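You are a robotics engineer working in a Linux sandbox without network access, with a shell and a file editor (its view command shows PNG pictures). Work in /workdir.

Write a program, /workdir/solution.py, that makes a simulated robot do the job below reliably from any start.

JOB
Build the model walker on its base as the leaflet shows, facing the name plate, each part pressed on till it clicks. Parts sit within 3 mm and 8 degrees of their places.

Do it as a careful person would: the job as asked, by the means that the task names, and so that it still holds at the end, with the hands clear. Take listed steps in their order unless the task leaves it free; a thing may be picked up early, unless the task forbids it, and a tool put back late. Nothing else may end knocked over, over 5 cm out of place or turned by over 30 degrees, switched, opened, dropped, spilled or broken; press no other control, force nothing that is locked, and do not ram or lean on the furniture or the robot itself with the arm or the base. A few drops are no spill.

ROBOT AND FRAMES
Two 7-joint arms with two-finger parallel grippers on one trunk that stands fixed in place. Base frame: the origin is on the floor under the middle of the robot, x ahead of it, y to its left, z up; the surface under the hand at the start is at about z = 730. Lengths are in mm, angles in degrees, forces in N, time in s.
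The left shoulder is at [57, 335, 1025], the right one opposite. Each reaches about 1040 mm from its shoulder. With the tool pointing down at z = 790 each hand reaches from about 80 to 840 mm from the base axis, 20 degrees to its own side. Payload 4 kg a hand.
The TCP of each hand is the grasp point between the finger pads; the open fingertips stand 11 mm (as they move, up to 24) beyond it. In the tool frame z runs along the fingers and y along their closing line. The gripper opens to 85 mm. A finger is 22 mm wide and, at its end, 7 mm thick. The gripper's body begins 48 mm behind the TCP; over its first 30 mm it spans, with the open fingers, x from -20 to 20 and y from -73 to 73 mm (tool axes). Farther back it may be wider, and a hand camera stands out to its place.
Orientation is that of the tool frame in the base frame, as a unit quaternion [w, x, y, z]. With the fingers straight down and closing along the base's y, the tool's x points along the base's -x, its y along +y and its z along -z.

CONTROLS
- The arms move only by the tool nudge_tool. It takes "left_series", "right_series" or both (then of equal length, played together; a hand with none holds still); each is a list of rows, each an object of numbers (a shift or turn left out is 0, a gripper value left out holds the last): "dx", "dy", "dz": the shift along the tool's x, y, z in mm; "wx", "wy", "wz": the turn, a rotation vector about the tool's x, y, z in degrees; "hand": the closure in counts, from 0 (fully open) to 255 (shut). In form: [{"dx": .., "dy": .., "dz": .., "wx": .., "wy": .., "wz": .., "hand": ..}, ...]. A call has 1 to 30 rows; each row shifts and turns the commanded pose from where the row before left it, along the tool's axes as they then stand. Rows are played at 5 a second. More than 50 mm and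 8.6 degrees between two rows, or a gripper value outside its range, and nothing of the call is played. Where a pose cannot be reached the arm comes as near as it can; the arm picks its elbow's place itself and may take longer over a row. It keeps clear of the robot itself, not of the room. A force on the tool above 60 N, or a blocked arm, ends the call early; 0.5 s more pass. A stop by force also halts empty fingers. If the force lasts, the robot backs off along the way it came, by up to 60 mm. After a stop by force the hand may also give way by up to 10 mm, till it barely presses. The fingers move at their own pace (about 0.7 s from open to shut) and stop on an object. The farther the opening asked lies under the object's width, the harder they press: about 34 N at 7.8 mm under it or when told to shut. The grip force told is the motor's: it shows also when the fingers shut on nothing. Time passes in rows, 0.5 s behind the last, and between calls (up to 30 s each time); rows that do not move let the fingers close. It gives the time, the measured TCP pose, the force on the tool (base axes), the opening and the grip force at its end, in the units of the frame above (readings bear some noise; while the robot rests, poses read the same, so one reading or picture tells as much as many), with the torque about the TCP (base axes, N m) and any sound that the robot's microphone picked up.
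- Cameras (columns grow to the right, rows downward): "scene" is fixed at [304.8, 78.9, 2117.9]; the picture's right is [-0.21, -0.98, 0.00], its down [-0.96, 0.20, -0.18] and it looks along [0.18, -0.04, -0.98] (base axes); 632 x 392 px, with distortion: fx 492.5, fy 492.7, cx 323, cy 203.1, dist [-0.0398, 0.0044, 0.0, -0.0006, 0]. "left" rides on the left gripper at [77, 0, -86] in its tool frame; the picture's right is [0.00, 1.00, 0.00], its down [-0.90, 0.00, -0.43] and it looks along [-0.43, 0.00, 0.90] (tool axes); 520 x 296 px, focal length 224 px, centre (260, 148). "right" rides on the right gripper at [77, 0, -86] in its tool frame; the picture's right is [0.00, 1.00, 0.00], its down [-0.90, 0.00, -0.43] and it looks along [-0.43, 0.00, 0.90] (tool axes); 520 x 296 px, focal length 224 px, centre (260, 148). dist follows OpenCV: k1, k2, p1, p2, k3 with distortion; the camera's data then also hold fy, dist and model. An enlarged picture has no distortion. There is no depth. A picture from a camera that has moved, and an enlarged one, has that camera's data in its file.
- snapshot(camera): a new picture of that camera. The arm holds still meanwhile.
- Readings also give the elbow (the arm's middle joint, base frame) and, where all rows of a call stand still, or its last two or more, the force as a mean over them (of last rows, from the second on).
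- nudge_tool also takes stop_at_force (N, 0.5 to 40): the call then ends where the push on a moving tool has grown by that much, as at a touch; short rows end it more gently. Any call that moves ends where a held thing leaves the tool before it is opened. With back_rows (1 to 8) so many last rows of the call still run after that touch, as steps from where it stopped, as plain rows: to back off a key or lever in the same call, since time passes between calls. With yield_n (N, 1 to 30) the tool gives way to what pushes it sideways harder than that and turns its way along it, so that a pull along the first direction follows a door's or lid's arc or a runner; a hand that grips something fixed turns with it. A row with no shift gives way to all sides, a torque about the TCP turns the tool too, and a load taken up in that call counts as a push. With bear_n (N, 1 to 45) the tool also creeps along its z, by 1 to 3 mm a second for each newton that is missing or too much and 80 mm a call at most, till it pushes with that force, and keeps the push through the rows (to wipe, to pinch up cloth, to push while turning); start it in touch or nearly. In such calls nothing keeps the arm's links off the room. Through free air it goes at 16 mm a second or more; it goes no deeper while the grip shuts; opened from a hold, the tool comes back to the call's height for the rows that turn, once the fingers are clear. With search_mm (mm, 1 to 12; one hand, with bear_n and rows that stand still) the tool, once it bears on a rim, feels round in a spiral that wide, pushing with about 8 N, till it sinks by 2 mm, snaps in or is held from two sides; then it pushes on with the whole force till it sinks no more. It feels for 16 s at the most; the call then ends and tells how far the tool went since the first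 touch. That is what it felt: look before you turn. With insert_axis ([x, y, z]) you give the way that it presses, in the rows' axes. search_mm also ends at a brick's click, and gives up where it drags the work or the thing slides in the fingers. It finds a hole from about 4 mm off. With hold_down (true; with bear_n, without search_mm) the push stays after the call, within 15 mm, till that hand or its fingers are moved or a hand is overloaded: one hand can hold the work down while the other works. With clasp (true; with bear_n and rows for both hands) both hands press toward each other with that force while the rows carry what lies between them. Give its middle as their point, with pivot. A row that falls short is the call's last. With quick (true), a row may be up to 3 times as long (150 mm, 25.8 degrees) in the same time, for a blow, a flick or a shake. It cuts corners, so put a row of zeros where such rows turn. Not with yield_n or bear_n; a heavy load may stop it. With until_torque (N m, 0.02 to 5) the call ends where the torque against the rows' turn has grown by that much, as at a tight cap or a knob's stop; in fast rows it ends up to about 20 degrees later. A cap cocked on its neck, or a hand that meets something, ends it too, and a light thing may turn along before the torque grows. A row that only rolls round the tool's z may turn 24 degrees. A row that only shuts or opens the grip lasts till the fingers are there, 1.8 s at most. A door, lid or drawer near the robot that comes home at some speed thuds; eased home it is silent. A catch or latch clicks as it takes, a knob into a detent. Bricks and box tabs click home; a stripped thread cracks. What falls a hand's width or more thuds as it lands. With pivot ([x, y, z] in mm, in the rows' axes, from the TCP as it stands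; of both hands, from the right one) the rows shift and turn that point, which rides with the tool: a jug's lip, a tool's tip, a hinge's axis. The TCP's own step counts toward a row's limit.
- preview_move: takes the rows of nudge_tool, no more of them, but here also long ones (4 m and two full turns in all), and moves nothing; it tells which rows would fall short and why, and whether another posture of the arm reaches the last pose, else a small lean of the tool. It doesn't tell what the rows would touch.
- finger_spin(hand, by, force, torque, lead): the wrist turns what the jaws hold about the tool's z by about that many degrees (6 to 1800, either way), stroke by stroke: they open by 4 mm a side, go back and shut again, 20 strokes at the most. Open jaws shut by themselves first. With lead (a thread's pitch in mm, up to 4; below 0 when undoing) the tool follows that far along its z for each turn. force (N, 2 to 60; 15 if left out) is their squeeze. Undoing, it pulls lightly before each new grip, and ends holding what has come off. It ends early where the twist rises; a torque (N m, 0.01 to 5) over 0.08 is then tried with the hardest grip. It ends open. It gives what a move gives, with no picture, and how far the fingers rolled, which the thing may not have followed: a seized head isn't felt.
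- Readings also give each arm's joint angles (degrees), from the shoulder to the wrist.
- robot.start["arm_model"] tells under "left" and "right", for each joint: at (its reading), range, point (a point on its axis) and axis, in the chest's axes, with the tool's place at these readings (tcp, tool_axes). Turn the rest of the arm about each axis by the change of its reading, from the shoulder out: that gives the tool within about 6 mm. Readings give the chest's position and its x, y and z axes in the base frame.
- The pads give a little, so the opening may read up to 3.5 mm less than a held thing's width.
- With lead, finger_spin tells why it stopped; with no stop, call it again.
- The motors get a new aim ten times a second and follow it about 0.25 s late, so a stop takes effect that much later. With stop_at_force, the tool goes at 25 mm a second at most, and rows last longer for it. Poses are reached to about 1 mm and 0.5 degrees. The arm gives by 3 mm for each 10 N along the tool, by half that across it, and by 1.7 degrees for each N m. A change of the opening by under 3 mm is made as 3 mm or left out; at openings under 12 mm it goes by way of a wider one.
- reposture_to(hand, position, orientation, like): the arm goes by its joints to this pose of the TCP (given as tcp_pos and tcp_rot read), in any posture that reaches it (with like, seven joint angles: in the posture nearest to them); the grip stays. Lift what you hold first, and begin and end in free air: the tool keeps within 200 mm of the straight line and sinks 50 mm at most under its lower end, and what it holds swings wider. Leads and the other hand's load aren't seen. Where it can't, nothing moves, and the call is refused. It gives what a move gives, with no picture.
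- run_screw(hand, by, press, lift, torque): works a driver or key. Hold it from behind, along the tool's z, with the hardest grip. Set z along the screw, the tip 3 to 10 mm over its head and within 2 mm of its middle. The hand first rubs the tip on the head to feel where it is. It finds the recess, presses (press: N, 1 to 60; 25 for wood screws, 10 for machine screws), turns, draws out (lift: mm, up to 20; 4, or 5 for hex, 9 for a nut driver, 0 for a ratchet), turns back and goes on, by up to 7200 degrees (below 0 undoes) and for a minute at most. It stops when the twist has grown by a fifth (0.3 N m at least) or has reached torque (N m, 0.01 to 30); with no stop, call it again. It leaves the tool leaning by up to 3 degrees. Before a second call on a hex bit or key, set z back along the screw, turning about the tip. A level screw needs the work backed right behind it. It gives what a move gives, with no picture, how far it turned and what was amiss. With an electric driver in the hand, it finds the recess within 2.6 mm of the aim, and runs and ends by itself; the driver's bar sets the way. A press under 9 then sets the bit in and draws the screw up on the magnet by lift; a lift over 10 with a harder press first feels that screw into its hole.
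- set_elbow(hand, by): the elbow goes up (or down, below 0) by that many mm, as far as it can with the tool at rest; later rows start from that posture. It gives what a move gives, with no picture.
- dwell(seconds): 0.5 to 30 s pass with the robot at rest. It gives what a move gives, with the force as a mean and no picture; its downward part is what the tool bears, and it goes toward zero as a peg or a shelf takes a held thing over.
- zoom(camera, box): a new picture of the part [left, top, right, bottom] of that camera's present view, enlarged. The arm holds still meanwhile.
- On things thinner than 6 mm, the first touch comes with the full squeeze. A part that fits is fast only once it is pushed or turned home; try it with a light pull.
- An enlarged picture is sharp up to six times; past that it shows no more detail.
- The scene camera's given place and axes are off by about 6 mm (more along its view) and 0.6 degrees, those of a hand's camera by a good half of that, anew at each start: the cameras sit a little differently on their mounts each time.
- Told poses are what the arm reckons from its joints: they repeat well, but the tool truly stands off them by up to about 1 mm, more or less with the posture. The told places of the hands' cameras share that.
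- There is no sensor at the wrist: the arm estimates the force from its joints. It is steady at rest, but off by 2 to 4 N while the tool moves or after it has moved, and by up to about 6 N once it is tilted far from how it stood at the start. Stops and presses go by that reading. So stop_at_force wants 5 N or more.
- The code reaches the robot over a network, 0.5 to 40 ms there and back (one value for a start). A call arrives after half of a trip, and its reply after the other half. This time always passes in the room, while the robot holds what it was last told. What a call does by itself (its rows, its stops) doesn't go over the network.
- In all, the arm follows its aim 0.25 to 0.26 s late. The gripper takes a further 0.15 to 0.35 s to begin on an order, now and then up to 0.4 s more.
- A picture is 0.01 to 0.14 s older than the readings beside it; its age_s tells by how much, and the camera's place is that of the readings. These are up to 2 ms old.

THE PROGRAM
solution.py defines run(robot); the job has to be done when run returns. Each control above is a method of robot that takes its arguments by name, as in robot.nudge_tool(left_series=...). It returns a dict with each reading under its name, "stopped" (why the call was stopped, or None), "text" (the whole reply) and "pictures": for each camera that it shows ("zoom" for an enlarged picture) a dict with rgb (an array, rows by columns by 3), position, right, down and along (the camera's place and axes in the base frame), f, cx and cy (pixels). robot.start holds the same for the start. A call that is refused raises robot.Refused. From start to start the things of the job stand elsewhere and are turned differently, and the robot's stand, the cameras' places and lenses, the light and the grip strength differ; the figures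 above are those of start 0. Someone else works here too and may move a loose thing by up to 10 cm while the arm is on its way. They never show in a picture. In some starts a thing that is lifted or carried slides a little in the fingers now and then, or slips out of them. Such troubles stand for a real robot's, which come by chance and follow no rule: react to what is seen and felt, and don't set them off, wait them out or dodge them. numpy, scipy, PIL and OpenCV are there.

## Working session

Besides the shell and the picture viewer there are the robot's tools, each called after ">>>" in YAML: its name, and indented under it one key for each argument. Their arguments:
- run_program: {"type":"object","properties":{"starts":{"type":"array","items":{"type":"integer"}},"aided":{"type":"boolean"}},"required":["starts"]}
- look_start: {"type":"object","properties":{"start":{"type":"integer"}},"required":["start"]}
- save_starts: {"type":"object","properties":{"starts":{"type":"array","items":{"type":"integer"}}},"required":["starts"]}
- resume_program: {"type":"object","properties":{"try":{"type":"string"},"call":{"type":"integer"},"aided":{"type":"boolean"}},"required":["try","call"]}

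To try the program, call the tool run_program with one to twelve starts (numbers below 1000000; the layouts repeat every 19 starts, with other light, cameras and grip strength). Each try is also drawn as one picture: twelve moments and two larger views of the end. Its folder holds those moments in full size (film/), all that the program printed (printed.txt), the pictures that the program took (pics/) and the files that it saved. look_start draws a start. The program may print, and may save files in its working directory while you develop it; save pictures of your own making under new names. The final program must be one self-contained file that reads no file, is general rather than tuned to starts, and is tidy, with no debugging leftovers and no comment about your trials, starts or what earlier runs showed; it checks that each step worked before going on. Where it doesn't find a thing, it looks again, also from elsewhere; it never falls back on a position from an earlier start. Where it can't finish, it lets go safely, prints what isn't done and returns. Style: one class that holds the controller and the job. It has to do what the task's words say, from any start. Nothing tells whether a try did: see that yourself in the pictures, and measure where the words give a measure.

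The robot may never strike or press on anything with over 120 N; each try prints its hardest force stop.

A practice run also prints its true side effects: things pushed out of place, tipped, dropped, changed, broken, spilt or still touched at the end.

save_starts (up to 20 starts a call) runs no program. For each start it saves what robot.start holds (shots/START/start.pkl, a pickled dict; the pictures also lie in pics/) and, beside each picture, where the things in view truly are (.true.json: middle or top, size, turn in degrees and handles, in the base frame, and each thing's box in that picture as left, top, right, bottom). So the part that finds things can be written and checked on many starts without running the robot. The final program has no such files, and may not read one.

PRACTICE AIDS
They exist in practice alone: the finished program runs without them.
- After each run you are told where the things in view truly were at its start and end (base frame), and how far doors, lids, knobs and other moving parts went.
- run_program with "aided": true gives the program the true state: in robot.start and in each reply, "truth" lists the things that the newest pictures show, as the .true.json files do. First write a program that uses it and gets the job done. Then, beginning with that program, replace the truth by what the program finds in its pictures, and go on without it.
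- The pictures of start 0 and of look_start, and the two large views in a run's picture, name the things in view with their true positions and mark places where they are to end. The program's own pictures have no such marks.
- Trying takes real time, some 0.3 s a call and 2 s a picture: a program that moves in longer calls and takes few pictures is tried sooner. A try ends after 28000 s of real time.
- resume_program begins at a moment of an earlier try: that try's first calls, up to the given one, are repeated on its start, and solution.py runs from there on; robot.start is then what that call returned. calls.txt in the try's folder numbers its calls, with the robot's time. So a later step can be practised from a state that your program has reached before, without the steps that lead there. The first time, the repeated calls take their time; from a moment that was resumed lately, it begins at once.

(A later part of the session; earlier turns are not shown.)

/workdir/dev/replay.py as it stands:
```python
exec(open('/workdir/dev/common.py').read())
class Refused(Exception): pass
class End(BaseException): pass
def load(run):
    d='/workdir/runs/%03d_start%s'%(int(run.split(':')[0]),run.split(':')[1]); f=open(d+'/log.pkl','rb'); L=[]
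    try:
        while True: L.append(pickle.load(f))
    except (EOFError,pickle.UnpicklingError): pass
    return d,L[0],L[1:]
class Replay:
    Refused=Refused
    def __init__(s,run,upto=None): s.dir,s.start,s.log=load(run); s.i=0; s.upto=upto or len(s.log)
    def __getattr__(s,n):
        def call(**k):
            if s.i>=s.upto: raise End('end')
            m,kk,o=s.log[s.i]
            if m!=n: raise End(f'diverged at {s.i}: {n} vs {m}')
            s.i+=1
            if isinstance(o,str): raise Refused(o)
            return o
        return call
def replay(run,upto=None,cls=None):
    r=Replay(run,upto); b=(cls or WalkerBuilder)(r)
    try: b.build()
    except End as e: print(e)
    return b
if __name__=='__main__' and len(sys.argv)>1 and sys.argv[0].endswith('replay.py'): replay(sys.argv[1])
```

```bash
cd /workdir; cat runs/027_start41/say.txt; echo; cat runs/027_start33/say.txt; ls runs/027_start41; cat dev/dump.py dev/calls.py dev/tr.py
```

```text
   7.1 s  leaflet namespace(span=array([-269.44129356,   88.55870644]), x=np.float64(797.8609129775286), slope=np.float64(1.6653345369377348e-16))
  47.9 s  left camera is off by [-3.1  0.5  1.3 -0.2  0.6 -0.7], edges agree 0.64
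  83.1 s  right camera is off by [-0.2 -0.5  3.7  0.1 -0.4  0.2], edges agree 0.69
  83.1 s  scene error [ 2.4 -2.4] found ['claw arm', 'torso', 'hip', 'bent leg', 'straight leg', 'lamp arm', 'head', 'walker']
  83.1 s  leaflet namespace(span=array([-271.88990622,   86.11009378]), x=np.float64(800.2979184529104), slope=np.float64(1.6653345369377348e-16))
  83.1 s  bent leg: right 3>3 w42, left 33>60 w18, left 15>15 w17
  95.2 s    sight 1.45 moved [1.7 4.3]
  96.3 s    sight 1.44 moved [0.5 0.1]
 100.2 s    gap 42.0 of 42, force 37.6 off [-0.4 -0.4 -0.4  0.1  0.  -0.1]
 102.1 s    held 1.43 1.46 fast changed [ 0.1 -0.9  0.  -0.1  0.   0.2]
 106.8 s  bent leg: right 33>60 w18, left 15>15 w17
 115.0 s    sight 1.42 moved [2.  0.4]
 116.3 s    sight 1.46 moved [0.5 0.1]
 119.6 s    gap 18.1 of 18, force 37.4 off [-0.3 -0.3  0.5  0.1 -0.  -0. ]
 122.7 s    held 1.41 1.41 fast changed [-0.2 -0.7 -0.2  0.   0.  -0. ]
 128.1 s  bent leg: right 15>15 w17
 134.5 s    sight 1.29 moved [1.4 1.2]
 135.5 s    sight 1.33 moved [0.9 0.3]
 140.4 s    gap 17.3 of 17, force 37.2 off [-0.8 -0.3 -0.3  0.1 -0.1  0.1]
 147.1 s    walker 1.42 changed [-0.3  0.3 -0.   0.  -0.  -0.1]
 147.1 s    held 1.33 1.38 fast changed [ 0.5 -0.8  0.2  0.  -0.1 -0. ]
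 149.8 s    held 1.33 1.37 fast changed [ 0.  -0.  -0.   0.  -0.1 -0. ]
 159.4 s    push 9.1/3 7.8/4 7.2/6 6.8/9 5.7/10 4.9/11 4.5/12 0.7/11 click
 160.3 s    aside [0. 0.] air [-0.2 -0.4 10.6] landed [-0.2 -0.   0.8]
 160.3 s    footing 0.77 changed [ 0.6 -0.  -0.  -0.   0.   0. ]
 160.3 s    square [-0.6 -0.4  0.6] 0.1 force [-1.9, -2.1, 2.5]
 161.2 s    square [-0.6 -0.3  0.6] 0.2 force [-1.8, -2.7, 1.9]
 161.9 s    square [ 0.1 -0.6  0.6] 0.6 force [-0.8, -2.3, 4.3]
 162.6 s    square [-0.4 -0.4  0.5] 0.3 force [-1.6, -3.2, 2.7]
 166.0 s  the bent leg has clicked home
 166.0 s    review unseen []
 166.0 s  straight leg: right 33>33 w42, left 33>60 w18, left 15>15 w18
 171.9 s    sight 1.49 moved [2.8 5.3]
 173.7 s    sight 1.50 moved [0.6 0.3]
 180.4 s    gap 42.0 of 42, force 37.4 off [-0.2  0.1 -0.3  0.1  0.3  0.1]
 184.7 s    held 1.47 1.49 fast changed [ 0.7 -0.8  0.8 -0.1  0.   0.1]
 191.4 s  straight leg: right 33>60 w18, right 15>15 w18
 198.9 s    sight 1.45 moved [2.6 0.6]
 200.8 s    sight 1.46 moved [1.1 0.1]
 204.4 s    gap 18.1 of 18, force 37.5 off [ 0.3  0.   0.2  0.  -0.7 -0.4]
 208.2 s    held 1.32 1.35 fast changed [ 0.5 -0.2  0.4  0.   0.  -0. ]
 214.6 s  straight leg: right 15>15 w18
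 222.5 s    sight 1.46 moved [1.6 0.7]
 223.6 s    sight 1.45 moved [0.4 0.6]
 228.3 s    gap 18.1 of 18, force 37.5 off [ 0.1  0.3  0.6 -0.6  0.5 -0.4]
 231.2 s    walker 1.40 changed [ 0.1  0.3 -0.   0.   0.   0.1]
 231.2 s    held 1.34 1.41 fast changed [ 0.2  0.1  0.1  0.  -0.  -0. ]
 234.2 s    held 1.31 1.34 fast changed [ 0.2 -0.1  0.1 -0.  -0.  -0. ]
 240.3 s    push 9.0/2 9.0/5 8.8/7 tip
 241.1 s    aside [0. 0.] air [-0.3  1.1  9.4] landed [0.5 0.8 9.3]
 251.1 s    push 9.0/1 7.8/4 6.9/5 6.5/7 5.9/9 4.8/10 4.3/12 4.0/13 3.1/12 -0.2/15 click
 252.0 s    aside [ 0.5 -1. ] air [ 1.5 -1.4 10.5] landed [ 1.5 -2.  -0.1]
 252.0 s    footing 0.75 changed [-0.3 -0.1 -0.   0.   0.  -0. ]
 252.0 s    square [ 0.8 -1.   0.7] 0.8 force [0.4, 1.3, 0.7]
 252.9 s    square [ 0.9 -1.1  0.7] 0.5 force [1.8, 1.6, 1.6]
 253.6 s    square [ 0.8 -0.9  0.8] 0.6 force [1.8, -0.9, 2.3]
 254.3 s    square [ 0.7 -1.2  0.7] 0.4 force [1.0, -2.3, 3.1]
 257.3 s  the straight leg has clicked home
 257.3 s    review unseen []
 257.3 s  hip: right 15>15 w27.6
 262.5 s    sight 1.50 moved [1.2 2.3]
 263.6 s    sight 1.53 moved [0.2 0.5]
 267.4 s    gap 27.6 of 27.6, force 37.5 off [ 0.   0.2  0.5 -0.3  0.6 -0. ]
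 270.3 s    walker 1.39 changed [ 1.2  0.4 -0.   0.   0.  -0.3]
 270.3 s    play 0.73 [-0.5  0.5  0.1] turned [-1.   0.3  0.7]
 270.3 s    play 0.76 [-0.3 -0.2 -0.1] turned [ 0.  -0.5 -0.9]
 270.3 s    held 1.36 1.40 fast changed [ 0.5 -0.9  0.4  0.  -0.  -0.1]
 273.2 s    held 1.45 1.48 fast changed [-0.1  0.1 -0.   0.  -0.  -0.1]
 279.2 s    push 9.2/3 9.2/6 9.1/8 tip
 280.1 s    aside [0. 0.] air [0.4 0.7 9.6] landed [0.7 1.6 9.7]
 285.8 s    push 9.2/2 9.2/5 9.3/7 9.2/10 tip
 286.7 s    aside [-0.5 -1. ] air [-0.5 -0.6 10.2] landed [-0.6 -1.1  9.2]
 292.4 s    push 9.4/2 9.2/6 9.1/8 9.1/11 tip
 293.3 s    aside [ 1.5 -1. ] air [ 1.4 -0.5 10. ] landed [ 1.9 -0.5  9.5]
 299.0 s    push 9.5/1 9.4/4 9.4/6 9.3/8 tip
 299.9 s    aside [-1.5  1. ] air [-1.1  1.6 10.5] landed [-0.5  1.7  9.4]
 305.7 s    push 9.4/2 9.3/5 9.3/7 9.3/10 tip
 306.6 s    aside [-0.5 -2. ] air [-0.6 -2.  10.3] landed [ 0.7 -1.1  9.2]
 311.7 s    push 9.2/2 9.4/5 9.4/6 tip
 312.6 s    aside [1.  1.5] air [1.4 1.3 9.7] landed [ 2.1  2.3 10.2]
 319.2 s    push 9.4/4 9.2/7 9.1/9 9.0/10 tip
 320.1 s    aside [-2.  0.] air [-1.7  0.3 10. ] landed [-0.9  1.   9.2]
 336.0 s    push 8.3/2 7.6/5 6.4/7 6.3/9 5.1/10 4.6/12 4.3/13 3.3/16 2.9/16 1.6/18 1.5/20 0.9/22 0.8/23 0.6/25 0.4/26 -0.1/27 jam
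 337.3 s    aside [ 1.5 -1.5] air [ 2.6 -1.9  9.9] landed [2.5 0.7 0.1]
 337.3 s    held 1.35 1.45 fast changed [ 0.1 -0.1  0.1  0.   0.  -0. ]
 337.3 s    no click, off [ 1.3 -2.3  0.1 -0.1 -2.   0.5]
 342.2 s    walker 0.14 changed [ 1.1 -0.7  0.  -0.   0.  -0.8]
 342.2 s  looking for the walker
 347.8 s  heard 'pop'
 347.8 s  trouble: a joint has come apart
 362.9 s    review unseen ['bent leg', 'straight leg']
 365.3 s    review unseen ['bent leg', 'straight leg']
 368.8 s    review unseen ['bent leg', 'straight leg']
 372.2 s    review unseen ['bent leg', 'straight leg']
 375.4 s    review unseen ['bent leg', 'straight leg']
 375.4 s  looking for the walker
 378.8 s    from the hand: 1.24
 378.8 s    the walker is at [644.  76. 745.] up [0.01 0.   1.  ]
 378.8 s    review unseen []
 378.8 s  hip: right 15>14 w27.6
 389.0 s    sight 1.50 moved [1.3 0.8]
 390.0 s    sight 1.54 moved [0.4 0.5]
 393.9 s    gap 27.6 of 27.6, force 37.6 off [-0.1 -0.   0.1  0.1 -0.1 -0.3]
 397.5 s    walker 1.15 changed [-1.  -1.3 -0.  -0.   0.   0.2]
 397.5 s    play 0.68 [8.6 2.5 3.1] turned [-0.5 -6.1  1.3]
 397.5 s    play 0.67 [ 2.7  0.3 -0.1] turned [-0.6 -2.2 -0.2]
 397.5 s    held 1.38 1.39 fast changed [ 0.6 -0.7  0.4  0.  -0.  -0. ]
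 400.4 s    held 1.35 1.36 fast changed [-0.  0. -0.  0. -0. -0.]
 407.6 s    push 8.9/2 8.7/3 8.4/7 8.4/8 tip
 408.5 s    aside [0. 0.] air [-0.6  0.4 10.9] landed [0.6 0.3 8.6]
 415.0 s    push 8.5/1 8.1/5 8.0/7 8.1/9 tip
 415.9 s    aside [ 0.5 -1. ] air [ 0.6 -1.3  9.9] landed [ 1.4 -0.8  8.2]
 422.4 s    push 9.1/-0 9.0/2 8.6/4 8.5/7 tip
 423.3 s    aside [1. 1.] air [0.8 1.2 9.8] landed [2.1 1.3 8.9]
 429.0 s    push 8.6/1 8.6/4 8.4/5 8.4/7 tip
 429.9 s    aside [-1.5 -0.5] air [-1.5 -0.5 10. ] landed [-0.9 -0.2  8.8]
 435.7 s    push 8.7/-3 8.3/-1 8.3/1 8.3/3 tip
 436.6 s    aside [2. 0.] air [ 1.8  0.7 11.1] landed [2.3 0.5 8.9]
 442.3 s    push 8.8/-0 8.5/3 8.3/6 8.3/7 tip
 443.2 s    aside [-1.5  2. ] air [-1.6  1.7 10.9] landed [-0.6  2.4  8.4]
 448.9 s    push 8.3/-2 8.0/2 8.2/5 8.1/7 tip
 449.8 s    aside [ 1.5 -1.5] air [ 1.6 -1.4  9.1] landed [ 1.9 -1.1  8.3]
 455.6 s    push 8.3/-1 8.2/1 8.2/4 8.3/5 tip
 456.5 s    aside [-1. -2.] air [-1.2 -1.8 10.2] landed [-0.1 -1.8  8.3]
 462.2 s    push 8.3/-0 8.2/2 8.2/5 8.2/7 tip
 463.1 s    aside [0.5 2.5] air [ 0.6  2.6 10.3] landed [1.1 2.8 8.3]
 467.1 s    walker 1.14 changed [-1.3 -1.2 -0.  -0.   0.  -0.3]
 467.1 s    play 0.69 [9.8 1.2 3.5] turned [-1.9 -6.7  1.6]
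 467.1 s    play 0.69 [ 2.5  0.8 -0.3] turned [-0.2 -2.   0.3]
 467.1 s    held 1.42 1.42 fast changed [ 0. -0.  0.  0. -0. -0.]
 470.8 s    held 1.34 1.34 fast changed [-0.  0. -0.  0. -0. -0.]
 477.6 s    push 8.2/1 8.0/3 8.0/6 7.8/7 tip
 478.5 s    aside [0. 0.] air [ 0.7  0.1 10.2] landed [0.2 0.1 8.1]
 484.2 s    push 8.2/1 8.1/3 8.1/5 8.1/7 tip
 485.1 s    aside [-1.  -0.5] air [-1.  -0.6  9.9] landed [-0.   0.2  8.2]
 490.8 s    push 8.5/2 8.7/3 8.3/6 8.2/8 tip
 491.7 s    aside [-0.5  1.5] air [-0.8  1.5  9.4] landed [0.1 1.8 8.7]
 497.4 s    push 8.2/0 8.1/3 8.0/6 8.1/7 tip
 498.3 s    aside [ 1.  -1.5] air [ 0.6 -0.6 10.8] landed [ 1.5 -0.6  8.2]
 504.1 s    push 8.5/1 8.6/4 8.4/6 8.3/8 tip
 505.0 s    aside [1.5 1.5] air [ 1.3  1.5 10.2] landed [3.3 1.3 9.3]
 510.7 s    push 8.6/-1 7.9/1 7.8/3 7.8/5 tip
 511.6 s    aside [ 0.5 -2. ] air [ 1.4 -2.2  9.5] landed [ 1.2 -1.9  8. ]
 518.0 s    push 8.8/1 8.1/3 8.0/6 8.0/7 8.0/9 tip
 519.1 s    aside [-1. -2.] air [-1.2 -1.5  9.5] landed [-0.5 -2.1  8.3]
 525.1 s    push 8.7/-0 8.4/3 8.3/3 8.2/6 tip
 526.0 s    aside [-2.5  0.5] air [-2.3 -0.4 10.7] landed [-2.   1.9  8.6]
 531.9 s    push 8.3/0 8.3/3 8.1/6 8.2/7 tip
 532.8 s    aside [2.5 0. ] air [ 2.3 -0.   9.5] landed [3.5 0.5 9. ]
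 536.5 s    walker 1.19 changed [-1.5 -1.2 -0.  -0.  -0.  -0.8]
 536.5 s    play 0.71 [7.9 1.  2.9] turned [-1.5 -5.5  2.3]
 536.5 s    play 0.70 [0.3 0.3 0. ] turned [-0.1 -0.4  0.5]
 536.5 s    held 1.40 1.40 fast changed [ 0.  0.  0.  0. -0. -0.]
 540.9 s    held 1.35 1.35 fast changed [-0. -0. -0.  0. -0. -0.]
 547.7 s    push 8.0/1 7.9/3 7.9/5 7.9/8 tip
 548.7 s    aside [0. 0.] air [ 0.9 -0.4 10.5] landed [ 1.  -0.2  8. ]
 554.5 s    push 8.4/-2 8.3/1 8.2/4 8.1/6 tip
 555.5 s    aside [-1.   0.5] air [-1.1  0.6 10.6] landed [-0.4  0.6  8.3]
 561.2 s    push 8.4/2 8.1/3 7.7/6 7.7/8 tip
 561.9 s    aside [-0.5 -1.5] air [-0.7 -1.4 10.8] landed [ 0.3 -1.3  7.9]
 567.7 s    push 8.4/1 8.3/4 8.4/5 8.3/7 tip
 568.6 s    aside [0.5 1.5] air [ 0.1  2.6 11. ] landed [1.  2.3 8.5]
 574.6 s    push 8.1/1 7.8/3 8.0/5 7.9/6 tip
 575.6 s    aside [1.5 0.5] air [1.1 0.7 9.6] landed [1.4 0.5 8.1]
 581.3 s    push 8.0/-1 8.0/2 7.9/3 7.7/5 tip
 582.2 s    aside [ 1.5 -2. ] air [ 1.7 -1.6  9.3] landed [ 2.  -1.6  8.4]
 587.9 s    push 8.4/1 8.3/3 8.2/5 8.1/8 tip
 588.8 s    aside [-2.  -0.5] air [-2.3 -0.5 10.1] landed [-2.  -1.   8.2]
 594.5 s    push 8.4/2 8.3/4 8.1/8 8.1/9 tip
 595.4 s    aside [-1.5  1.5] air [-1.5  1.4 10.6] landed [-1.   1.7  8.3]
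 601.1 s    push 8.7/1 8.5/3 8.4/6 8.3/8 tip
 602.0 s    aside [2. 1.] air [ 2.2  1.  10.3] landed [2.6 1.2 8.2]
 605.9 s    walker 1.20 changed [-1.5 -1.1 -0.  -0.  -0.  -1. ]
 605.9 s    play 0.75 [6.4 0.  2.4] turned [-1.6 -4.3  2.9]
 605.9 s    play 0.69 [ 0.3  0.2 -0. ] turned [-0.1 -0.4  0.4]
 605.9 s    held 1.39 1.39 fast changed [ 0.  0.  0.  0. -0. -0.]
 608.6 s    held 1.34 1.34 fast changed [-0.  0. -0.  0. -0. -0.]
 615.4 s    push 8.7/1 8.3/4 8.3/5 8.2/7 tip
 616.3 s    aside [0. 0.] air [-0.2 -0.2  9.8] landed [0.4 0.2 8.8]
 622.5 s    push 8.4/1 8.0/3 7.8/6 7.8/8 tip
 623.2 s    aside [1.5 0.5] air [ 1.   0.8 11.1] landed [1.7 0.8 7.8]
 628.9 s    push 8.2/2 8.0/4 8.0/7 7.9/9 tip
 629.8 s    aside [-1.  1.] air [-1.   0.9 10.2] landed [-0.2  1.   8.1]
 635.5 s    push 8.6/-1 8.0/2 7.9/4 7.9/7 tip
 636.2 s    aside [ 0.5 -1.5] air [ 0.3 -1.5 10.8] landed [ 0.7 -1.3  8.3]
 642.0 s    push 8.5/0 8.2/4 8.1/6 8.1/8 tip
 643.0 s    aside [ 2. -1.] air [ 1.9 -0.9 10.6] landed [ 2.4 -0.5  8.1]
 648.8 s    push 8.2/0 8.0/2 8.1/4 8.1/6 tip
 649.7 s    aside [-1.5 -1. ] air [-1.4 -0.8  9.5] landed [-1.1 -0.6  8.2]
 656.1 s    push 8.6/3 8.4/4 8.3/6 8.4/8 tip
 657.0 s    aside [1. 2.] air [ 0.8  2.5 10.3] landed [1.8 3.1 8.6]
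 663.6 s    push 8.6/1 8.5/3 8.3/4 8.2/6 tip
 664.5 s    aside [-1.  -2.5] air [-1.1 -2.6  9.8] landed [ 0.7 -2.6  9. ]
 670.2 s    push 8.5/-0 8.3/2 8.2/4 8.2/5 tip
 671.1 s    aside [-2.  1.] air [-1.9  0.6 10.2] landed [-2.   0.6  8.4]
 674.6 s    walker 1.21 changed [-1.1 -1.6 -0.  -0.   0.  -1. ]
 674.6 s    play 0.78 [5.7 0.  2. ] turned [-1.3 -3.6  3.1]
 674.6 s    play 0.69 [-0.1  0.2  0.1] turned [-0.   0.2  0.5]
 674.6 s    held 1.39 1.39 fast changed [ 0. -0.  0.  0. -0. -0.]
 677.5 s    held 1.31 1.31 fast changed [-0. -0. -0.  0. -0. -0.]
 684.2 s    push 8.5/-1 8.3/2 8.4/6 8.3/8 tip
 685.1 s    aside [0. 0.] air [-0.   0.8  9.6] landed [1.5 0.  8.8]
 691.1 s    push 8.2/0 8.1/3 8.1/5 8.1/7 tip
 692.0 s    aside [-0.5 -1. ] air [-0.5 -1.   9.5] landed [-0.5 -1.   8.2]
 698.6 s    push 8.1/1 8.0/4 8.1/6 8.0/8 tip
 699.5 s    aside [ 1.5 -0.5] air [ 1.6 -0.3 10.2] landed [ 1.5 -0.5  8.1]
 705.5 s    push 8.6/-1 8.5/1 8.4/3 8.3/6 tip
 707.2 s    aside [-2.   0.5] air [-1.7  1.4  9.7] landed [-1.2  1.2 10.1]
 713.2 s    push 8.8/-2 8.3/1 8.2/4 8.2/6 tip
 714.1 s    aside [0.5 1.5] air [ 1.1  1.  10.1] landed [1.4 1.4 8.6]
 720.1 s    push 8.4/3 8.2/6 8.3/7 8.2/9 tip
 721.0 s    aside [-2. -1.] air [-2.2 -1.1 10. ] landed [-1.3 -0.6  8.8]
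 727.4 s    push 8.5/3 8.4/6 8.3/8 7.9/10 tip
 728.4 s    aside [ 0.5 -2. ] air [ 0.1 -1.8 10.2] landed [ 1.5 -1.2  8. ]
 734.1 s    push 8.6/1 8.6/3 8.4/5 8.3/7 tip
 735.0 s    aside [0.  2.5] air [ 0.2  2.1 10.2] landed [1.4 3.4 9. ]
 741.1 s    push 8.2/-1 8.1/3 8.1/6 8.0/8 tip
 742.0 s    aside [-1.  0.] air [-0.6 -0.2 10. ] landed [-0.3  0.3  8.1]
 744.1 s  trouble: the hip does not go onto its peg
 751.8 s  hip: right 15>15 w62.2
 757.6 s    sight 1.51 moved [1.7 0.3]
 758.6 s    sight 1.52 moved [0.2 0.3]
 763.1 s    gap 61.9 of 62.2, force 37.1 off [-0.3  0.3 -0.5 -0.1  0.  -0.2]
 766.0 s    walker 1.30 changed [-1.8 -1.1 -0.  -0.  -0.  -0.7]
 766.0 s    play 0.79 [5.7 0.2 2.3] turned [-0.6 -4.3  3. ]
 766.0 s    play 0.79 [ 0.4  0.3 -0.1] turned [-0.  -0.7  0.5]
 766.0 s    held 1.49 1.49 fast changed [ 1.  -0.8  0.7 -0.   0.   0. ]
 769.2 s    held 1.49 1.49 fast changed [-0.  0. -0.  0.  0. -0.]
 775.9 s    push 8.6/-1 8.6/1 8.6/3 8.3/5 tip
 777.0 s    aside [0. 0.] air [ 0.3 -0.3  9.9] landed [0.8 0.1 9. ]
 782.9 s    push 8.8/2 8.7/4 8.7/6 8.7/8 tip
 784.6 s    aside [-0.5  1. ] air [-0.5  0.5  9.9] landed [ 1.8  0.9 10. ]
 790.3 s    push 8.8/-1 8.3/2 8.3/4 8.3/6 tip
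 791.2 s    aside [1.5 1. ] air [ 1.2  1.1 10.8] landed [2.6 0.6 8.8]
 797.1 s    push 8.5/2 8.5/3 8.3/6 8.4/8 tip
 798.0 s    aside [-1.  -1.5] air [-1.1 -0.5  9.8] landed [ 0.3 -1.4  8.9]
 804.6 s    push 8.8/2 8.7/4 8.6/7 8.5/9 tip
 805.5 s    aside [ 1.  -1.5] air [ 1.3 -1.7  9.9] landed [ 2.  -1.4  8.6]
 811.5 s    push 8.9/2 8.6/6 8.6/7 8.5/8 tip
 812.4 s    aside [-1. -2.] air [-1.4 -2.  10.5] landed [ 0.1 -1.6  8.7]
 819.0 s    push 9.1/-0 9.0/2 8.9/4 8.7/5 tip
 820.0 s    aside [-0.5  2. ] air [-0.7  2.2 10.7] landed [0.9 2.3 9.2]
 825.6 s    push 8.2/-0 7.9/3 7.9/6 7.9/8 tip
 826.5 s    aside [2.5 0. ] air [ 2.7  0.3 10.3] landed [3.2 0.7 7.9]
 832.4 s    push 8.8/1 8.6/4 8.6/5 8.4/7 tip
 833.3 s    aside [-2.5  0.5] air [-2.1  0.9 10.3] landed [-1.4  1.1  8.6]
 836.9 s    walker 1.30 changed [-2.  -1.3 -0.  -0.  -0.  -0.7]
 836.9 s    play 0.79 [5.5 0.2 2.3] turned [-0.6 -4.2  3.3]
 836.9 s    play 0.81 [0.2 0.  0. ] turned [-0.2 -0.5  0.3]
 836.9 s    held 1.49 1.49 fast changed [-0.  0. -0. -0.  0.  0.]
 839.7 s    held 1.48 1.49 fast changed [ 0. -0.  0.  0.  0. -0.]
< truncated lines 252-563 >
... 1.5 -1.5] air [ 1.6 -1.9 11. ] landed [ 1.8 -1.8  9. ]
 348.3 s    walker 1.30 changed [ 1.4  3.8 -0.   0.   0.  -0.1]
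 348.3 s    play 0.77 [-0.1  0.1 -0. ] turned [-0.2  0.3  0.4]
 348.3 s    play 0.76 [ 3.3 -2.8  0.8] turned [3.1 0.6 0.5]
 348.3 s    held 1.48 1.50 fast changed [ 0. -0.  0. -0.  0.  0.]
 351.4 s    held 1.47 1.49 fast changed [-0.  0.  0. -0.  0.  0.]
 358.6 s    push 8.4/1 8.4/3 8.3/6 8.3/8 tip
 359.7 s    aside [0. 0.] air [0.  0.2 9.8] landed [-0.   0.4  8.6]
 365.6 s    push 8.4/0 8.4/3 8.3/5 8.3/8 tip
 366.5 s    aside [ 0. -1.] air [ 0.6 -1.1  9.3] landed [ 0.8 -0.8  8.8]
 372.4 s    push 8.6/1 8.4/3 8.3/6 8.3/8 tip
 373.5 s    aside [-1.5  0. ] air [-1.7 -0.3  9.8] landed [-1.2 -0.6  8.8]
 379.4 s    push 8.7/-1 8.6/1 8.7/3 8.6/5 tip
 380.3 s    aside [0.  1.5] air [-0.2  1.3 10.9] landed [0.6 0.8 8.8]
 386.2 s    push 8.9/1 8.8/3 8.7/5 8.6/7 tip
 387.3 s    aside [2. 1.] air [2.6 1.1 9.9] landed [3.3 0.8 9.4]
 393.2 s    push 8.9/1 8.8/3 8.7/5 8.5/7 tip
 394.1 s    aside [1.5 0. ] air [ 1.4 -0.4 10.7] landed [ 2.3 -0.5  8.8]
 400.0 s    push 8.7/0 8.6/2 8.5/4 8.2/7 tip
 401.1 s    aside [-0.5 -2. ] air [-1.2 -2.9 10.3] landed [-0.1 -2.6  8.7]
 407.0 s    push 9.0/0 8.8/3 8.5/5 8.5/6 tip
 407.9 s    aside [0.5 2. ] air [ 0.3  2.3 10.3] landed [1.5 2.3 9.1]
 414.0 s    push 8.5/0 8.3/3 8.3/6 8.3/8 tip
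 414.9 s    aside [-2.   1.5] air [-1.7  1.7 10.5] landed [-1.1  1.5  8.4]
 418.6 s    walker 1.31 changed [ 1.4  3.7 -0.  -0.   0.  -0.2]
 418.6 s    play 0.78 [-0.3  0.3 -0. ] turned [-0.3  0.3  0.6]
 418.6 s    play 0.76 [ 3.5 -2.8  0.8] turned [3.1 0.6 0.9]
 418.6 s    held 1.48 1.49 fast changed [ 0. -0.  0. -0.  0.  0.]
 421.8 s    held 1.47 1.49 fast changed [-0.  0.  0. -0.  0.  0.]
 428.9 s    push 8.6/1 8.4/3 8.5/5 8.5/7 tip
 429.8 s    aside [0. 0.] air [ 0.1 -0.3 10.7] landed [-0.   0.4  8.6]
 436.8 s    push 9.4/0 8.7/3 8.6/5 8.6/7 8.6/9 tip
 437.8 s    aside [0. 1.] air [-0.3 -0.1 10.1] landed [0.1 0.3 8.9]
 443.7 s    push 8.8/1 8.6/3 8.6/4 8.5/6 tip
 444.8 s    aside [1. 1.] air [1.8 0.1 9.5] landed [ 2.4 -0.1  9. ]
 450.7 s    push 8.4/1 8.3/3 8.2/5 8.2/7 tip
 451.6 s    aside [-0.5  1.5] air [-0.6  1.  10.3] landed [-0.4  0.6  8.3]
 458.0 s    push 8.5/1 8.4/4 8.3/5 8.3/8 tip
 459.1 s    aside [-1.5 -1. ] air [-1.6 -1.8  9.7] landed [-1.6 -1.7  8.5]
 465.0 s    push 8.4/1 8.4/4 8.4/6 8.3/7 tip
 465.9 s    aside [ 1. -2.] air [ 0.9 -2.2 10.9] landed [ 1.1 -2.4  8.3]
 471.9 s    push 8.5/1 8.4/3 8.4/5 8.3/7 tip
 472.9 s    aside [-2.   0.5] air [-1.8  0.6  9.5] landed [-1.3  0.6  8.6]
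 478.9 s    push 8.6/1 8.5/3 8.5/6 8.5/8 tip
 479.8 s    aside [1. 2.] air [ 1.   2.  10.3] landed [1.9 1.6 8.6]
 485.7 s    push 8.7/-0 8.5/3 8.6/5 8.6/7 tip
 486.8 s    aside [-1.   2.5] air [-1.3  3.   9.4] landed [-0.7  3.3  9. ]
 490.2 s    walker 1.31 changed [ 0.6  3.2 -0.   0.   0.  -0. ]
 490.2 s    play 0.76 [-0.1  0.1 -0. ] turned [-0.1  0.2  0.3]
 490.2 s    play 0.77 [ 3.4 -2.1  0.9] turned [2.6 0.9 1.3]
 490.2 s    held 1.48 1.49 fast changed [ 0. -0.  0.  0.  0. -0.]
 493.2 s    held 1.47 1.49 fast changed [-0.  0. -0. -0.  0.  0.]
 500.4 s    push 8.4/0 8.4/2 8.3/4 8.3/6 tip
 502.1 s    aside [0. 0.] air [ 0.3 -0.  10.1] landed [ 0.5 -0.4 10.2]
 508.9 s    push 8.3/0 8.3/3 8.2/5 8.1/8 tip
 509.6 s    aside [-1.  0.] air [-1.6  0.  10.9] landed [-1.3  0.   8.2]
 515.6 s    push 8.5/1 8.5/4 8.5/6 8.5/8 tip
 516.6 s    aside [ 0.5 -1.5] air [ 0.4 -2.4 10.9] landed [ 1.4 -1.7  9.2]
 522.5 s    push 8.8/1 8.7/3 8.7/6 8.6/8 tip
 523.6 s    aside [0.5 1.5] air [ 0.4  2.1 10.1] landed [1.  1.4 9.1]
 529.5 s    push 8.4/0 8.4/2 8.4/4 8.3/7 tip
 530.5 s    aside [1.5 0. ] air [ 1.4 -0.9 10.5] landed [ 1.1 -0.5  8.3]
 536.3 s    push 8.6/1 8.5/3 8.5/5 8.4/7 tip
 537.3 s    aside [2.  0.5] air [2.2 0.7 9.8] landed [2.6 0.2 9.1]
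 543.6 s    push 8.2/1 8.1/3 8.1/5 8.1/8 tip
 544.5 s    aside [-1.5 -1.5] air [-1.2 -1.7 10.1] landed [-1.  -1.5  8.1]
 550.5 s    push 8.5/3 8.3/4 8.2/6 8.1/8 tip
 551.6 s    aside [-1.5  1.5] air [-1.4  2.4  9.6] landed [-0.8  2.3  8.8]
 557.5 s    push 8.3/-0 8.2/2 8.1/3 8.1/6 tip
 558.5 s    aside [0.  0.5] air [-0.2  0.2 10.5] landed [0.3 1.6 8.5]
 562.2 s    walker 1.32 changed [ 1.   3.1 -0.  -0.   0.   0. ]
 562.2 s    play 0.75 [-0.1  0.3 -0. ] turned [-0.4  0.3  0. ]
 562.2 s    play 0.77 [ 3.3 -1.7  0.9] turned [2.3 0.9 1.4]
 562.2 s    held 1.47 1.48 fast changed [ 0.1  0.   0.1  0.   0.  -0. ]
 565.7 s    held 1.46 1.48 fast changed [-0.  0. -0.  0.  0. -0.]
 572.7 s    push 8.2/1 8.2/4 8.1/6 8.1/9 tip
 574.0 s    aside [0. 0.] air [-0.2  0.5  9.9] landed [ 1.6 -1.   9.2]
 579.9 s    push 8.3/-0 8.2/3 8.1/5 8.1/6 tip
 581.5 s    aside [ 0.5 -1. ] air [ 0.7 -1.2 10.5] landed [ 1.6 -1.3  9.5]
 592.7 s    push 7.8/1 7.7/3 6.8/5 6.1/5 5.9/7 5.4/9 4.4/10 3.9/12 3.6/13 -0.5/11 click
 593.6 s    aside [-1.5 -0.5] air [-1.3  0.2  9.5] landed [-1.5 -0.3 -0.4]
 593.6 s    footing 0.68 changed [ 1.2  2.  -0.   0.  -0.   0.7]
 593.6 s    square [-0.8 -0.4  0.9] 0.6 force [-3.7, 3.5, -0.5]
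 594.8 s    square [-0.7 -0.8  1. ] 0.4 force [-3.4, 1.6, -1.0]
 595.5 s    square [ 0.  -0.7  1.2] 0.3 force [-4.2, 0.8, 0.8]
 596.3 s    square [-0.1 -0.2  1.1] 0.1 force [-3.3, -0.1, 2.7]
 598.7 s  the hip has clicked home
 598.7 s    review unseen []
 598.7 s  torso: left 15>15 w76.2
 606.4 s    sight 1.46 moved [0.7 3. ]
 607.6 s    sight 1.48 moved [1.8 0.5]
 612.8 s    gap 76.0 of 76.2, force 32.7 off [-0.  -0.5  0.2 -0.1 -0.1 -0.3]
 618.0 s    walker 1.30 changed [-0.8 -0.5 -0.   0.   0.   0.4]
 618.0 s    play 0.81 [ 1.3 -0.3  0.5] turned [ 2.  -0.3 -0.9]
 618.0 s    held 1.40 1.42 fast changed [ 0.3 -0.4  0.3  0.1  0.  -0.1]
 620.8 s    held 1.40 1.42 fast changed [ 0.  0.  0.  0.  0. -0.]
 628.2 s    push 8.8/1 8.8/3 8.8/5 9.0/7 tip
 629.1 s    aside [0. 0.] air [ 0.   0.4 11.2] landed [ 0.3 -0.2  9. ]
 635.0 s    push 8.8/2 8.8/4 8.8/6 8.8/8 tip
 635.9 s    aside [ 0. -1.] air [-0.2 -0.6 10.9] landed [ 0.1 -0.8  8.8]
 641.8 s    push 8.9/1 8.9/4 8.8/6 8.8/8 tip
 642.8 s    aside [ 1.5 -0.5] air [ 1.2 -0.2 10.7] landed [ 1.6 -0.5  8.9]
 653.1 s    push 8.3/2 7.4/4 6.7/6 6.3/7 5.9/9 4.8/9 4.3/11 3.7/14 3.4/14 -0.8/12 click
 654.0 s    aside [-1.5  1. ] air [-1.8  1.3 10.7] landed [-1.3  0.9 -0.7]
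 654.0 s    footing 0.71 changed [-0.3  0.2 -0.   0.  -0.   0.2]
 654.0 s    square [ 0.4 -0.7  1.1] 0.1 force [-1.7, 0.4, 1.6]
 655.2 s    square [ 0.4 -0.3  1.1] 0.3 force [-1.3, -0.7, 2.0]
 655.9 s    square [0.7 0.1 1.1] 0.3 force [-2.0, -0.1, 2.9]
 656.7 s    square [0.3 0.1 1.1] 0.1 force [-1.2, 0.2, 3.0]
 659.1 s  the torso has clicked home
 659.1 s    review unseen []
 659.1 s  claw arm: left 8>8 w16.2, left 38>60 w22, right 15>15 w22
 669.1 s    sight 1.50 moved [1.9 1.6]
 670.2 s    sight 1.50 moved [1.2 0.5]
 674.4 s    gap 16.0 of 16.2, force 32.9 off [ 0.7  0.  -0.1 -0.  -0.1 -0. ]
 676.3 s    held 1.36 1.42 fast changed [ 0.2 -0.5  0.2 -0.   0.   0. ]
 681.5 s  claw arm: left 38>60 w22, right 15>15 w22
 690.1 s    sight 1.45 moved [1.5 0.4]
 691.2 s    sight 1.49 moved [1.2 0.4]
 695.3 s    gap 22.0 of 22, force 32.8 off [ 0.1 -0.1 -0.5 -0.   0.2 -0.2]
 700.8 s    held 1.50 1.54 fast changed [ 2.1 -0.5  1.5  0.   0.  -0. ]
 706.8 s  claw arm: right 15>15 w22
 719.9 s    sight 0.06 moved [40.6 35.1]
 719.9 s  looking for the claw arm
 725.0 s    from the hand: 1.35
 725.0 s    the claw arm is at [606.  53. 753.] up [-0.01 -0.    1.  ]
 725.0 s  claw arm: right 15>15 w22
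 735.7 s    sight 1.52 moved [1.7 0.4]
 736.8 s    sight 1.52 moved [1.2 0.3]
 739.9 s    gap 22.0 of 22, force 33.2 off [ 0.3 -0.4  0.5  0.   0.  -0. ]
 742.5 s    walker 1.36 changed [-0.6 -2.2  0.  -0.   0.  -0.6]
 742.5 s    play 0.78 [0.3 0.2 0.3] turned [-0.3  0.3  0.4]
 742.5 s    held 1.45 1.47 fast changed [-0.9 -0.1 -0.6  0.   0.  -0. ]
 745.4 s    held 1.49 1.50 fast changed [ 0. -0.  0.  0.  0. -0.]
 755.6 s    push 7.5/2/0.3 6.5/4/0.2 6.0/5/0.6 5.5/7/1.0 5.3/9/1.2 3.6/10/1.6 2.9/13/2.3 -0.4/11/3.4 click
 756.6 s    aside [0. 0.] air [-0.1  0.   8.4] landed [2.4 1.5 0.1]
 756.6 s    footing 0.78 changed [-0.8 -1.3 -0.   0.  -0.  -0.4]
 756.6 s    square [3.4 1.4 0. ] 0.3 force [-1.4, 0.5, 1.1]
 757.5 s    square [ 0.3 -0.1 -0.1] 0.4 force [0.9, 0.8, -1.2]
 759.8 s  the claw arm has clicked home
 759.8 s    review unseen []
 759.8 s  lamp arm: right 23>23 w16, left 12>60 w16.2, right 30>30 w22
 770.4 s    sight 1.44 moved [1. 1.]
 771.6 s    sight 1.46 moved [1.3 0.4]
 776.3 s    gap 16.0 of 16, force 33.0 off [-0.6  0.9  0.3  0.1 -0.  -0.1]
 779.1 s    held 1.42 1.46 fast changed [-0.3 -0.1 -0.2  0.   0.  -0. ]
 784.5 s  lamp arm: left 12>60 w22, right 30>30 w22
 798.4 s    sight 1.49 moved [1.9 0.6]
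 799.5 s    sight 1.49 moved [0.7 0.6]
 803.1 s    gap 22.0 of 22, force 32.7 off [ 0.1 -0.1  0.3 -0.2  0.1  0.3]
 807.6 s    held 1.36 1.38 fast changed [ 0.9 -0.5  0.8  0.   0.  -0. ]
 812.5 s  lamp arm: right 30>30 w22
 826.1 s    sight 1.41 moved [2.8 1.2]
 827.1 s    sight 1.43 moved [1.1 0.6]
 830.3 s    gap 22.0 of 22, force 32.3 off [ 0.   0.6  0.4  0.1 -0.   0.1]
 833.3 s    walker 1.30 changed [-0.3  0.   0.  -0.  -0.   3.3]
 833.3 s    play 0.86 [-0.3 -0.   1.2] turned [-0.6 -1.3 -2.1]
 833.3 s    held 1.29 1.45 fast changed [-0.7 -0.4 -0.4  0.   0.   0. ]
 836.9 s    held 1.36 1.43 fast changed [-0.2  0.1 -0.1  0.  -0.  -0. ]
 849.6 s    push 6.8/2/-0.4 5.7/3/-0.6 5.5/3/-0.5 5.0/5/-0.6 4.5/8/-0.1 4.3/8/0.1 3.2/9/0.6 2.8/11/0.7 2.4/12/0.8 2.0/14/1.0 -1.1/11/2.0 click
 850.7 s    aside [0. 0.] air [ 0.6 -0.7  8.2] landed [-1.1 -1.4 -0.2]
 850.7 s    footing 0.55 changed [-1.5  1.4 -0.   0.   0.  -2.8]
 850.7 s    square [-2.4  0.6  0.6] 6.2 force [1.2, 1.4, 3.3]
 851.8 s    square [-0.2 -0.1  0.4] 0.2 force [0.3, 2.7, 0.4]
 854.4 s  the lamp arm has clicked home
 854.4 s    review unseen []
 854.4 s  head: left 15>15 w26
 869.4 s    sight 1.44 moved [2.1 1.4]
 870.6 s    sight 1.46 moved [1.4 0.3]
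 876.4 s    gap 26.0 of 26, force 32.7 off [ 0.4 -0.   0.8  0.   0.  -0.1]
 882.3 s    walker 1.27 changed [ 0.1 -0.6  0.   0.  -0.   2.8]
 882.3 s    play 0.82 [0.1 0.1 0.1] turned [ 0.2 -0.   1.1]
 882.3 s    held 1.36 1.35 fast changed [ 0.2 -0.5  0.2 -0.   0.   0. ]
 885.1 s    held 1.33 1.34 fast changed [ 0.  0.  0.  0.  0. -0.]
 892.1 s    push 8.9/1 8.8/4 8.8/5 8.8/7 tip
 893.0 s    aside [0. 0.] air [ 0.5 -0.2 10.4] landed [ 0.3 -0.2  8.9]
 899.1 s    push 9.0/1 8.9/3 8.9/5 9.0/7 tip
 900.0 s    aside [-1.   0.5] air [-1.7  0.8 10.5] landed [-0.3 -0.3  9.5]
 906.0 s    push 8.9/2 8.8/4 8.8/6 8.7/8 tip
 906.9 s    aside [0.5 1.5] air [ 1.   1.4 10.4] landed [0.8 1.3 8.8]
 912.1 s    push 8.9/2 8.9/5 8.9/7 tip
 913.0 s    aside [-0.5 -1.5] air [-0.9 -1.6  9.4] landed [ 0.1 -1.9  9.4]
 919.0 s    push 9.1/1 9.0/4 9.0/5 8.8/7 tip
 920.0 s    aside [ 1.5 -1. ] air [ 1.7 -0.3 10.1] landed [ 2.  -1.8  9.4]
 925.9 s    push 8.8/1 8.8/3 8.8/6 8.8/7 tip
 927.6 s    aside [ 1. -2.] air [ 1.5 -1.8 10.4] landed [ 1.4 -3.  10.3]
 934.5 s    push 8.6/0 8.6/2 8.5/4 8.5/6 tip
 936.1 s    aside [-0.5  2. ] air [-0.2  2.1  9.6] landed [ 0.5  1.8 10.5]
 943.0 s    push 8.9/2 8.9/4 8.8/7 8.7/9 tip
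 944.0 s    aside [-1.  -0.5] air [-1.3 -0.1 10.6] landed [-0.5 -0.3  9.3]
 950.2 s    push 8.8/-0 8.8/3 8.8/5 8.7/7 tip
 951.1 s    aside [ 0. -2.] air [ 0.1 -2.7  9.9] landed [ 0.8 -2.6  8.8]
 954.8 s    walker 1.18 changed [ 3.3 -1.2  0.   0.   0.   2.2]
 954.8 s    play 0.78 [ 0.3 -0.   0. ] turned [-0.1  0.1  0.8]
 954.8 s    held 1.34 1.33 fast changed [ 0.  0.  0.  0.  0. -0.]
 957.8 s    held 1.32 1.33 fast changed [-0. -0. -0.  0.  0. -0.]
 965.4 s    push 8.8/2 8.8/4 8.9/7 8.8/8 tip
 966.3 s    aside [0. 0.] air [ 0.5  0.5 10.3] landed [0.5 0.2 8.8]
 977.4 s    push 8.8/1 7.5/2 6.9/3 6.5/5 6.1/6 5.1/7 4.6/8 4.2/9 3.7/11 3.5/12 -0.1/12 click
 979.3 s    aside [-0.5 -1. ] air [-0.2 -1.1  9.4] landed [-0.8 -0.8  0. ]
 979.3 s    footing 0.62 changed [ 2.4 -0.2 -0.   0.   0.   3.3]
 979.3 s    square [ 1.  -0.9  0.7] 1.2 force [-2.1, -0.6, -2.3]
 980.5 s    square [-0.3 -0.4  0.8] 0.3 force [-1.6, -0.8, -3.2]
 981.2 s    square [-0.4 -0.3  0.8] 0.3 force [-1.3, -0.8, -2.8]
 982.0 s    square [0.3 0.2 0.3] 0.3 force [-2.2, -1.4, -0.4]
 988.3 s    square [0.4 0.6 0.4] 0.2 force [-2.1, 1.4, 1.9]
 989.0 s    square [-0.2  0.4  0.9] 0.2 force [-2.0, 1.0, 2.1]
 991.3 s  the head has clicked home
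 991.3 s    review unseen []
 991.3 s    check 1.34 base 0.71 hip 0.4,-0.2/0.1:0.96 tors 0.8,-0.1/0.6:0.73 claw 0.3,0.2/-0.7:0.77 lamp 0.7,-0.3/-3.0:0.73 head 0.7,0.2/0.2:0.80
 998.4 s  the walker is built
ERR bent -0.4,0.6,0.4/-1/0 stra -0.3,0.0,0.4/1/0 hip 0.7,1.1,0.5/-1/0 tors 0.8,1.3,0.5/0/0 claw 0.8,1.2,0.2/-1/0 lamp 0.2,0.0,0.2/-3/0 head 0.7,0.3,0.5/0/0
calls.txt
film
film.png
log.pkl
pics
printed.txt
say.txt
solution.py
import pickle,sys,numpy as np
run,st=sys.argv[1].split(':'); t0,t1=map(float,sys.argv[2:4])
f=open(f'/workdir/runs/{run}_start{st}/log.pkl','rb'); s=pickle.load(f)
i=0
while True:
    try: n,k,o=pickle.load(f)
    except EOFError: break
    i+=1
    if isinstance(o,str): print(i,n,'REFUSED',o[:200]); continue
    t=o.get('time_s')
    if t is not None: last=t
    if t0<=last<=t1:
        h='left' if 'left_series' in k or k.get('hand')=='left' or k.get('camera')=='left' else 'right'
        rows=k.get(h+'_series',[])
        print(i,n,last,h,len(rows),o.get(h+'_tcp_pos'),o.get(h+'_wrist_force'),o.get(h+'_finger_gap'),o.get('stopped'),o.get('heard'))
        if len(sys.argv)>4:
            print('    ',o['text'][:int(sys.argv[4])].replace('\n',' | '))
            if n=='nudge_tool': print('     ',[[round(r.get(a,0)) for a in ('dx','dy','dz','wx','wy','wz')] for r in rows])
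exec(open('/workdir/dev/replay.py').read())
d,st,L=load(sys.argv[1]); t0,t1=float(sys.argv[2]),float(sys.argv[3]); t=0; pics=[]
for i,(n,k,o) in enumerate(L):
    if isinstance(o,dict) and 'time_s' in o: t=o['time_s']
    if t0<=t<=t1 and n!='preview_move':
        h='left' if 'left_series' in k or k.get('hand')=='left' else 'right'
        if isinstance(o,str): print(i+1,n,o[:100]); continue
        if n in('zoom','snapshot'):
            print(i+1,n,k); pics.append(list(o['pictures'].values())[0]['rgb'][...,::-1]); continue
        print(i+1,t,n[:5],h[0],len(k.get(h+'_series',[])),{a:b for a,b in k.items() if 'series' not in a and a not in('insert_axis','position','orientation','like','hand')} or '',o[h+'_tcp_pos'],o[h+'_wrist_force'],o[h+'_moment'],o[h+'_finger_gap'],o.get('heard',''),(o['stopped'] or '')[:200])
if pics: tiles([(255*(p/255.)**.75).astype('u1') for p in pics],'/workdir/dev/o.png',2)
exec(open('/workdir/dev/replay.py').read())
d,st,L=load(sys.argv[1]); t=0; last=None
for i,(n,k,o) in enumerate(L):
    if isinstance(o,str): continue
    t=o.get('time_s',t)
    if 'truth' in o and n in('zoom','snapshot'):
        for x in o['truth']:
            if x['name']==sys.argv[2]:
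                s=(x['centre'],x['yaw'],x['tilt'])
                if s!=last: print(i+1,t,*s)
                last=s
```

```bash
cd /workdir; head -75 runs/027_start33/say.txt | cut -c1-200
```

```text
   9.1 s  leaflet namespace(span=array([-95.41980812, 246.58019188]), x=np.float64(852.9013107907275), slope=np.float64(-0.13999999999999996))
  49.5 s  right camera is off by [-1.8  0.1  2.3  0.2  0.2  0.1], edges agree 0.66
  79.1 s  left camera is off by [ 2.3 -2.4 -2.7 -0.   0.2  0.3], edges agree 0.69
  79.1 s  scene error [ -0.8 -14.6] found ['claw arm', 'torso', 'hip', 'straight leg', 'lamp arm', 'bent leg', 'head', 'walker']
  79.1 s  leaflet namespace(span=array([-110.06833794,  231.93166206]), x=np.float64(852.1795391568386), slope=np.float64(-0.13999999999999996))
  79.1 s  bent leg: left 3>3 w42, left 33>60 w18, left 15>15 w17
  86.5 s    sight 1.43 moved [1.9 5.1]
  87.7 s    sight 1.41 moved [0.5 0.2]
  91.8 s    gap 42.0 of 42, force 32.8 off [-0.2 -0.1  0.1  0.2 -0.2  0.1]
  93.8 s    held 1.45 1.46 fast changed [ 0.8 -0.4  0.8 -0.   0.   0.1]
 100.8 s  bent leg: left 33>60 w18, left 15>15 w17
 108.7 s    sight 1.42 moved [2.6 0.6]
 109.9 s    sight 1.47 moved [1.5 0.7]
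 113.5 s    gap 18.1 of 18, force 32.7 off [-0.2  0.2  0.6 -0.3  0.  -0.2]
 116.9 s    held 1.32 1.44 LOOSE changed [-0.2 -0.3  0.7  0.3  0.6  0.3]
 122.5 s  bent leg: left 15>15 w17
 128.4 s    sight 1.38 moved [1.4 0.7]
 129.7 s    sight 1.37 moved [1.  0.3]
 134.7 s    gap 16.7 of 17, force 32.8 off [-0.4  0.1  0.4  0.   0.1 -0. ]
 137.6 s    walker 1.41 changed [-0.4 -0.5  0.  -0.   0.  -0.1]
 137.6 s    held 1.33 1.40 fast changed [ 0.4 -0.3  0.2 -0.  -0.  -0. ]
 141.1 s    held 1.31 1.34 fast changed [ 0. -0.  0. -0. -0.  0.]
 148.9 s    push 8.5/1 8.5/3 8.5/6 8.5/8 tip
 149.9 s    aside [0. 0.] air [ 0.2 -0.2 10.1] landed [ 0.5 -0.3  9. ]
 155.8 s    push 9.4/0 8.7/4 8.6/6 8.6/8 tip
 156.7 s    aside [-0.5  1. ] air [-0.4  0.4 10.2] landed [0.2 1.7 9.4]
 162.6 s    push 8.7/1 8.7/2 8.7/5 8.6/7 tip
 163.8 s    aside [1.5 1. ] air [ 1.6  0.5 10.4] landed [ 1.6 -0.1  8.8]
 174.1 s    push 8.8/0 7.7/2 6.7/4 6.3/6 6.1/8 5.8/10 4.6/11 4.1/13 3.7/14 -0.3/14 click
 175.8 s    aside [-1.  -1.5] air [-0.6 -1.   9.4] landed [-0.8 -1.3 -0.1]
 175.8 s    footing 0.75 changed [-0.4  0.   0.   0.  -0.  -0. ]
 175.8 s    square [-0.7 -0.8  0.6] 0.3 force [-1.8, 1.6, -1.6]
 176.8 s    square [-0.6 -0.8  0.9] 0.2 force [-2.6, 1.1, -1.4]
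 177.5 s    square [ 0.6 -0.2  0.9] 0.3 force [-3.5, -0.5, -0.8]
 178.3 s    square [-0.4 -0.3  0.9] 0.4 force [-0.8, -1.0, -0.5]
 181.3 s  the bent leg has clicked home
 181.3 s    review unseen []
 181.3 s  straight leg: left 3>3 w42, left 33>60 w18, right 15>15 w18
 188.8 s    sight 1.46 moved [2.9 2.9]
 189.8 s    sight 1.47 moved [1.9 0.2]
 194.7 s    gap 42.0 of 42, force 32.8 off [ 0.4  0.3  0.1 -0.1 -0.1 -0.2]
 197.3 s    held 1.44 1.48 fast changed [ 0.9 -0.2  1.   0.1  0.  -0.2]
 204.1 s  straight leg: left 33>60 w18, right 15>15 w18
 211.9 s    sight 1.45 moved [2.1 0.7]
 213.0 s    sight 1.45 moved [1.7 0.4]
 216.7 s    gap 18.1 of 18, force 33.0 off [-0.  -0.7 -0.3 -0.4  0.   0. ]
 219.9 s    held 1.39 1.41 fast changed [ 1.2 -0.5  1.1 -0.   0.   0. ]
 224.4 s  straight leg: left 15>15 w17
 230.3 s    sight 1.36 moved [0.5 0.3]
 231.3 s    sight 1.27 moved [0.6 0.2]
 236.2 s    gap 16.7 of 17, force 32.5 off [-0.9 -0.3 -0.9  0.   0.1  0. ]
 238.7 s    walker 1.36 changed [ 0.4 -0.5  0.   0.  -0.   0.1]
 238.7 s    held 1.28 1.42 LOOSE changed [ 0.6 -0.3  0.2  0.7 -0.5 -0. ]
 241.3 s    held 1.28 1.29 fast changed [ 0. -0.  0.  0.  0. -0.]
 253.7 s    push 8.3/1 7.6/3 6.5/4 6.1/6 6.0/8 4.9/9 4.4/10 4.0/12 3.4/13 2.6/15 -0.4/14 click
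 255.6 s    aside [0. 0.] air [-0.3 -0.4  9.8] landed [ 2.1 -2.5 -0.4]
 255.6 s    footing 0.67 changed [-0.1  0.2  0.   0.  -0.  -0. ]
 255.6 s    square [ 1.8 -1.9  0.6] 0.6 force [-2.6, 1.3, -2.7]
 256.7 s    square [ 0.9 -0.2  0.8] 0.2 force [-3.1, 0.5, -2.3]
 257.4 s    square [0.7 0.  0.8] 0.4 force [-1.7, 0.0, -1.5]
 258.2 s    square [ 0.2 -0.2  0.8] 0.2 force [-1.7, 0.7, -0.7]
 261.2 s  the straight leg has clicked home
 261.2 s    review unseen []
 261.2 s  hip: left 15>15 w62.2
 268.6 s    sight 1.51 moved [2.8 1.4]
 269.6 s    sight 1.51 moved [1.  0.2]
 274.9 s    gap 61.9 of 62.2, force 32.3 off [-0.1  0.5 -0.  -0.4  0.1  0.1]
 279.5 s    walker 1.31 changed [ 1.5  3.5 -0.   0.  -0.   0. ]
 279.5 s    play 0.75 [-0.2 -0.1  0. ] turned [0.  0.  0.3]
 279.5 s    play 0.73 [ 3.1 -2.6  0.7] turned [3.2 0.4 0. ]
 279.5 s    held 1.47 1.49 fast changed [ 0.2 -0.5  0.2 -0.   0.   0. ]
 282.6 s    held 1.47 1.49 fast changed [-0.  0.  0. -0.  0.  0.]
 289.9 s    push 8.9/1 8.9/4 8.9/6 8.9/6 tip
 290.9 s    aside [0. 0.] air [-0.5  0.6 10. ] landed [ 0.  -1.   9.4]
 296.1 s    push 8.9/1 9.0/4 9.0/7 tip
```

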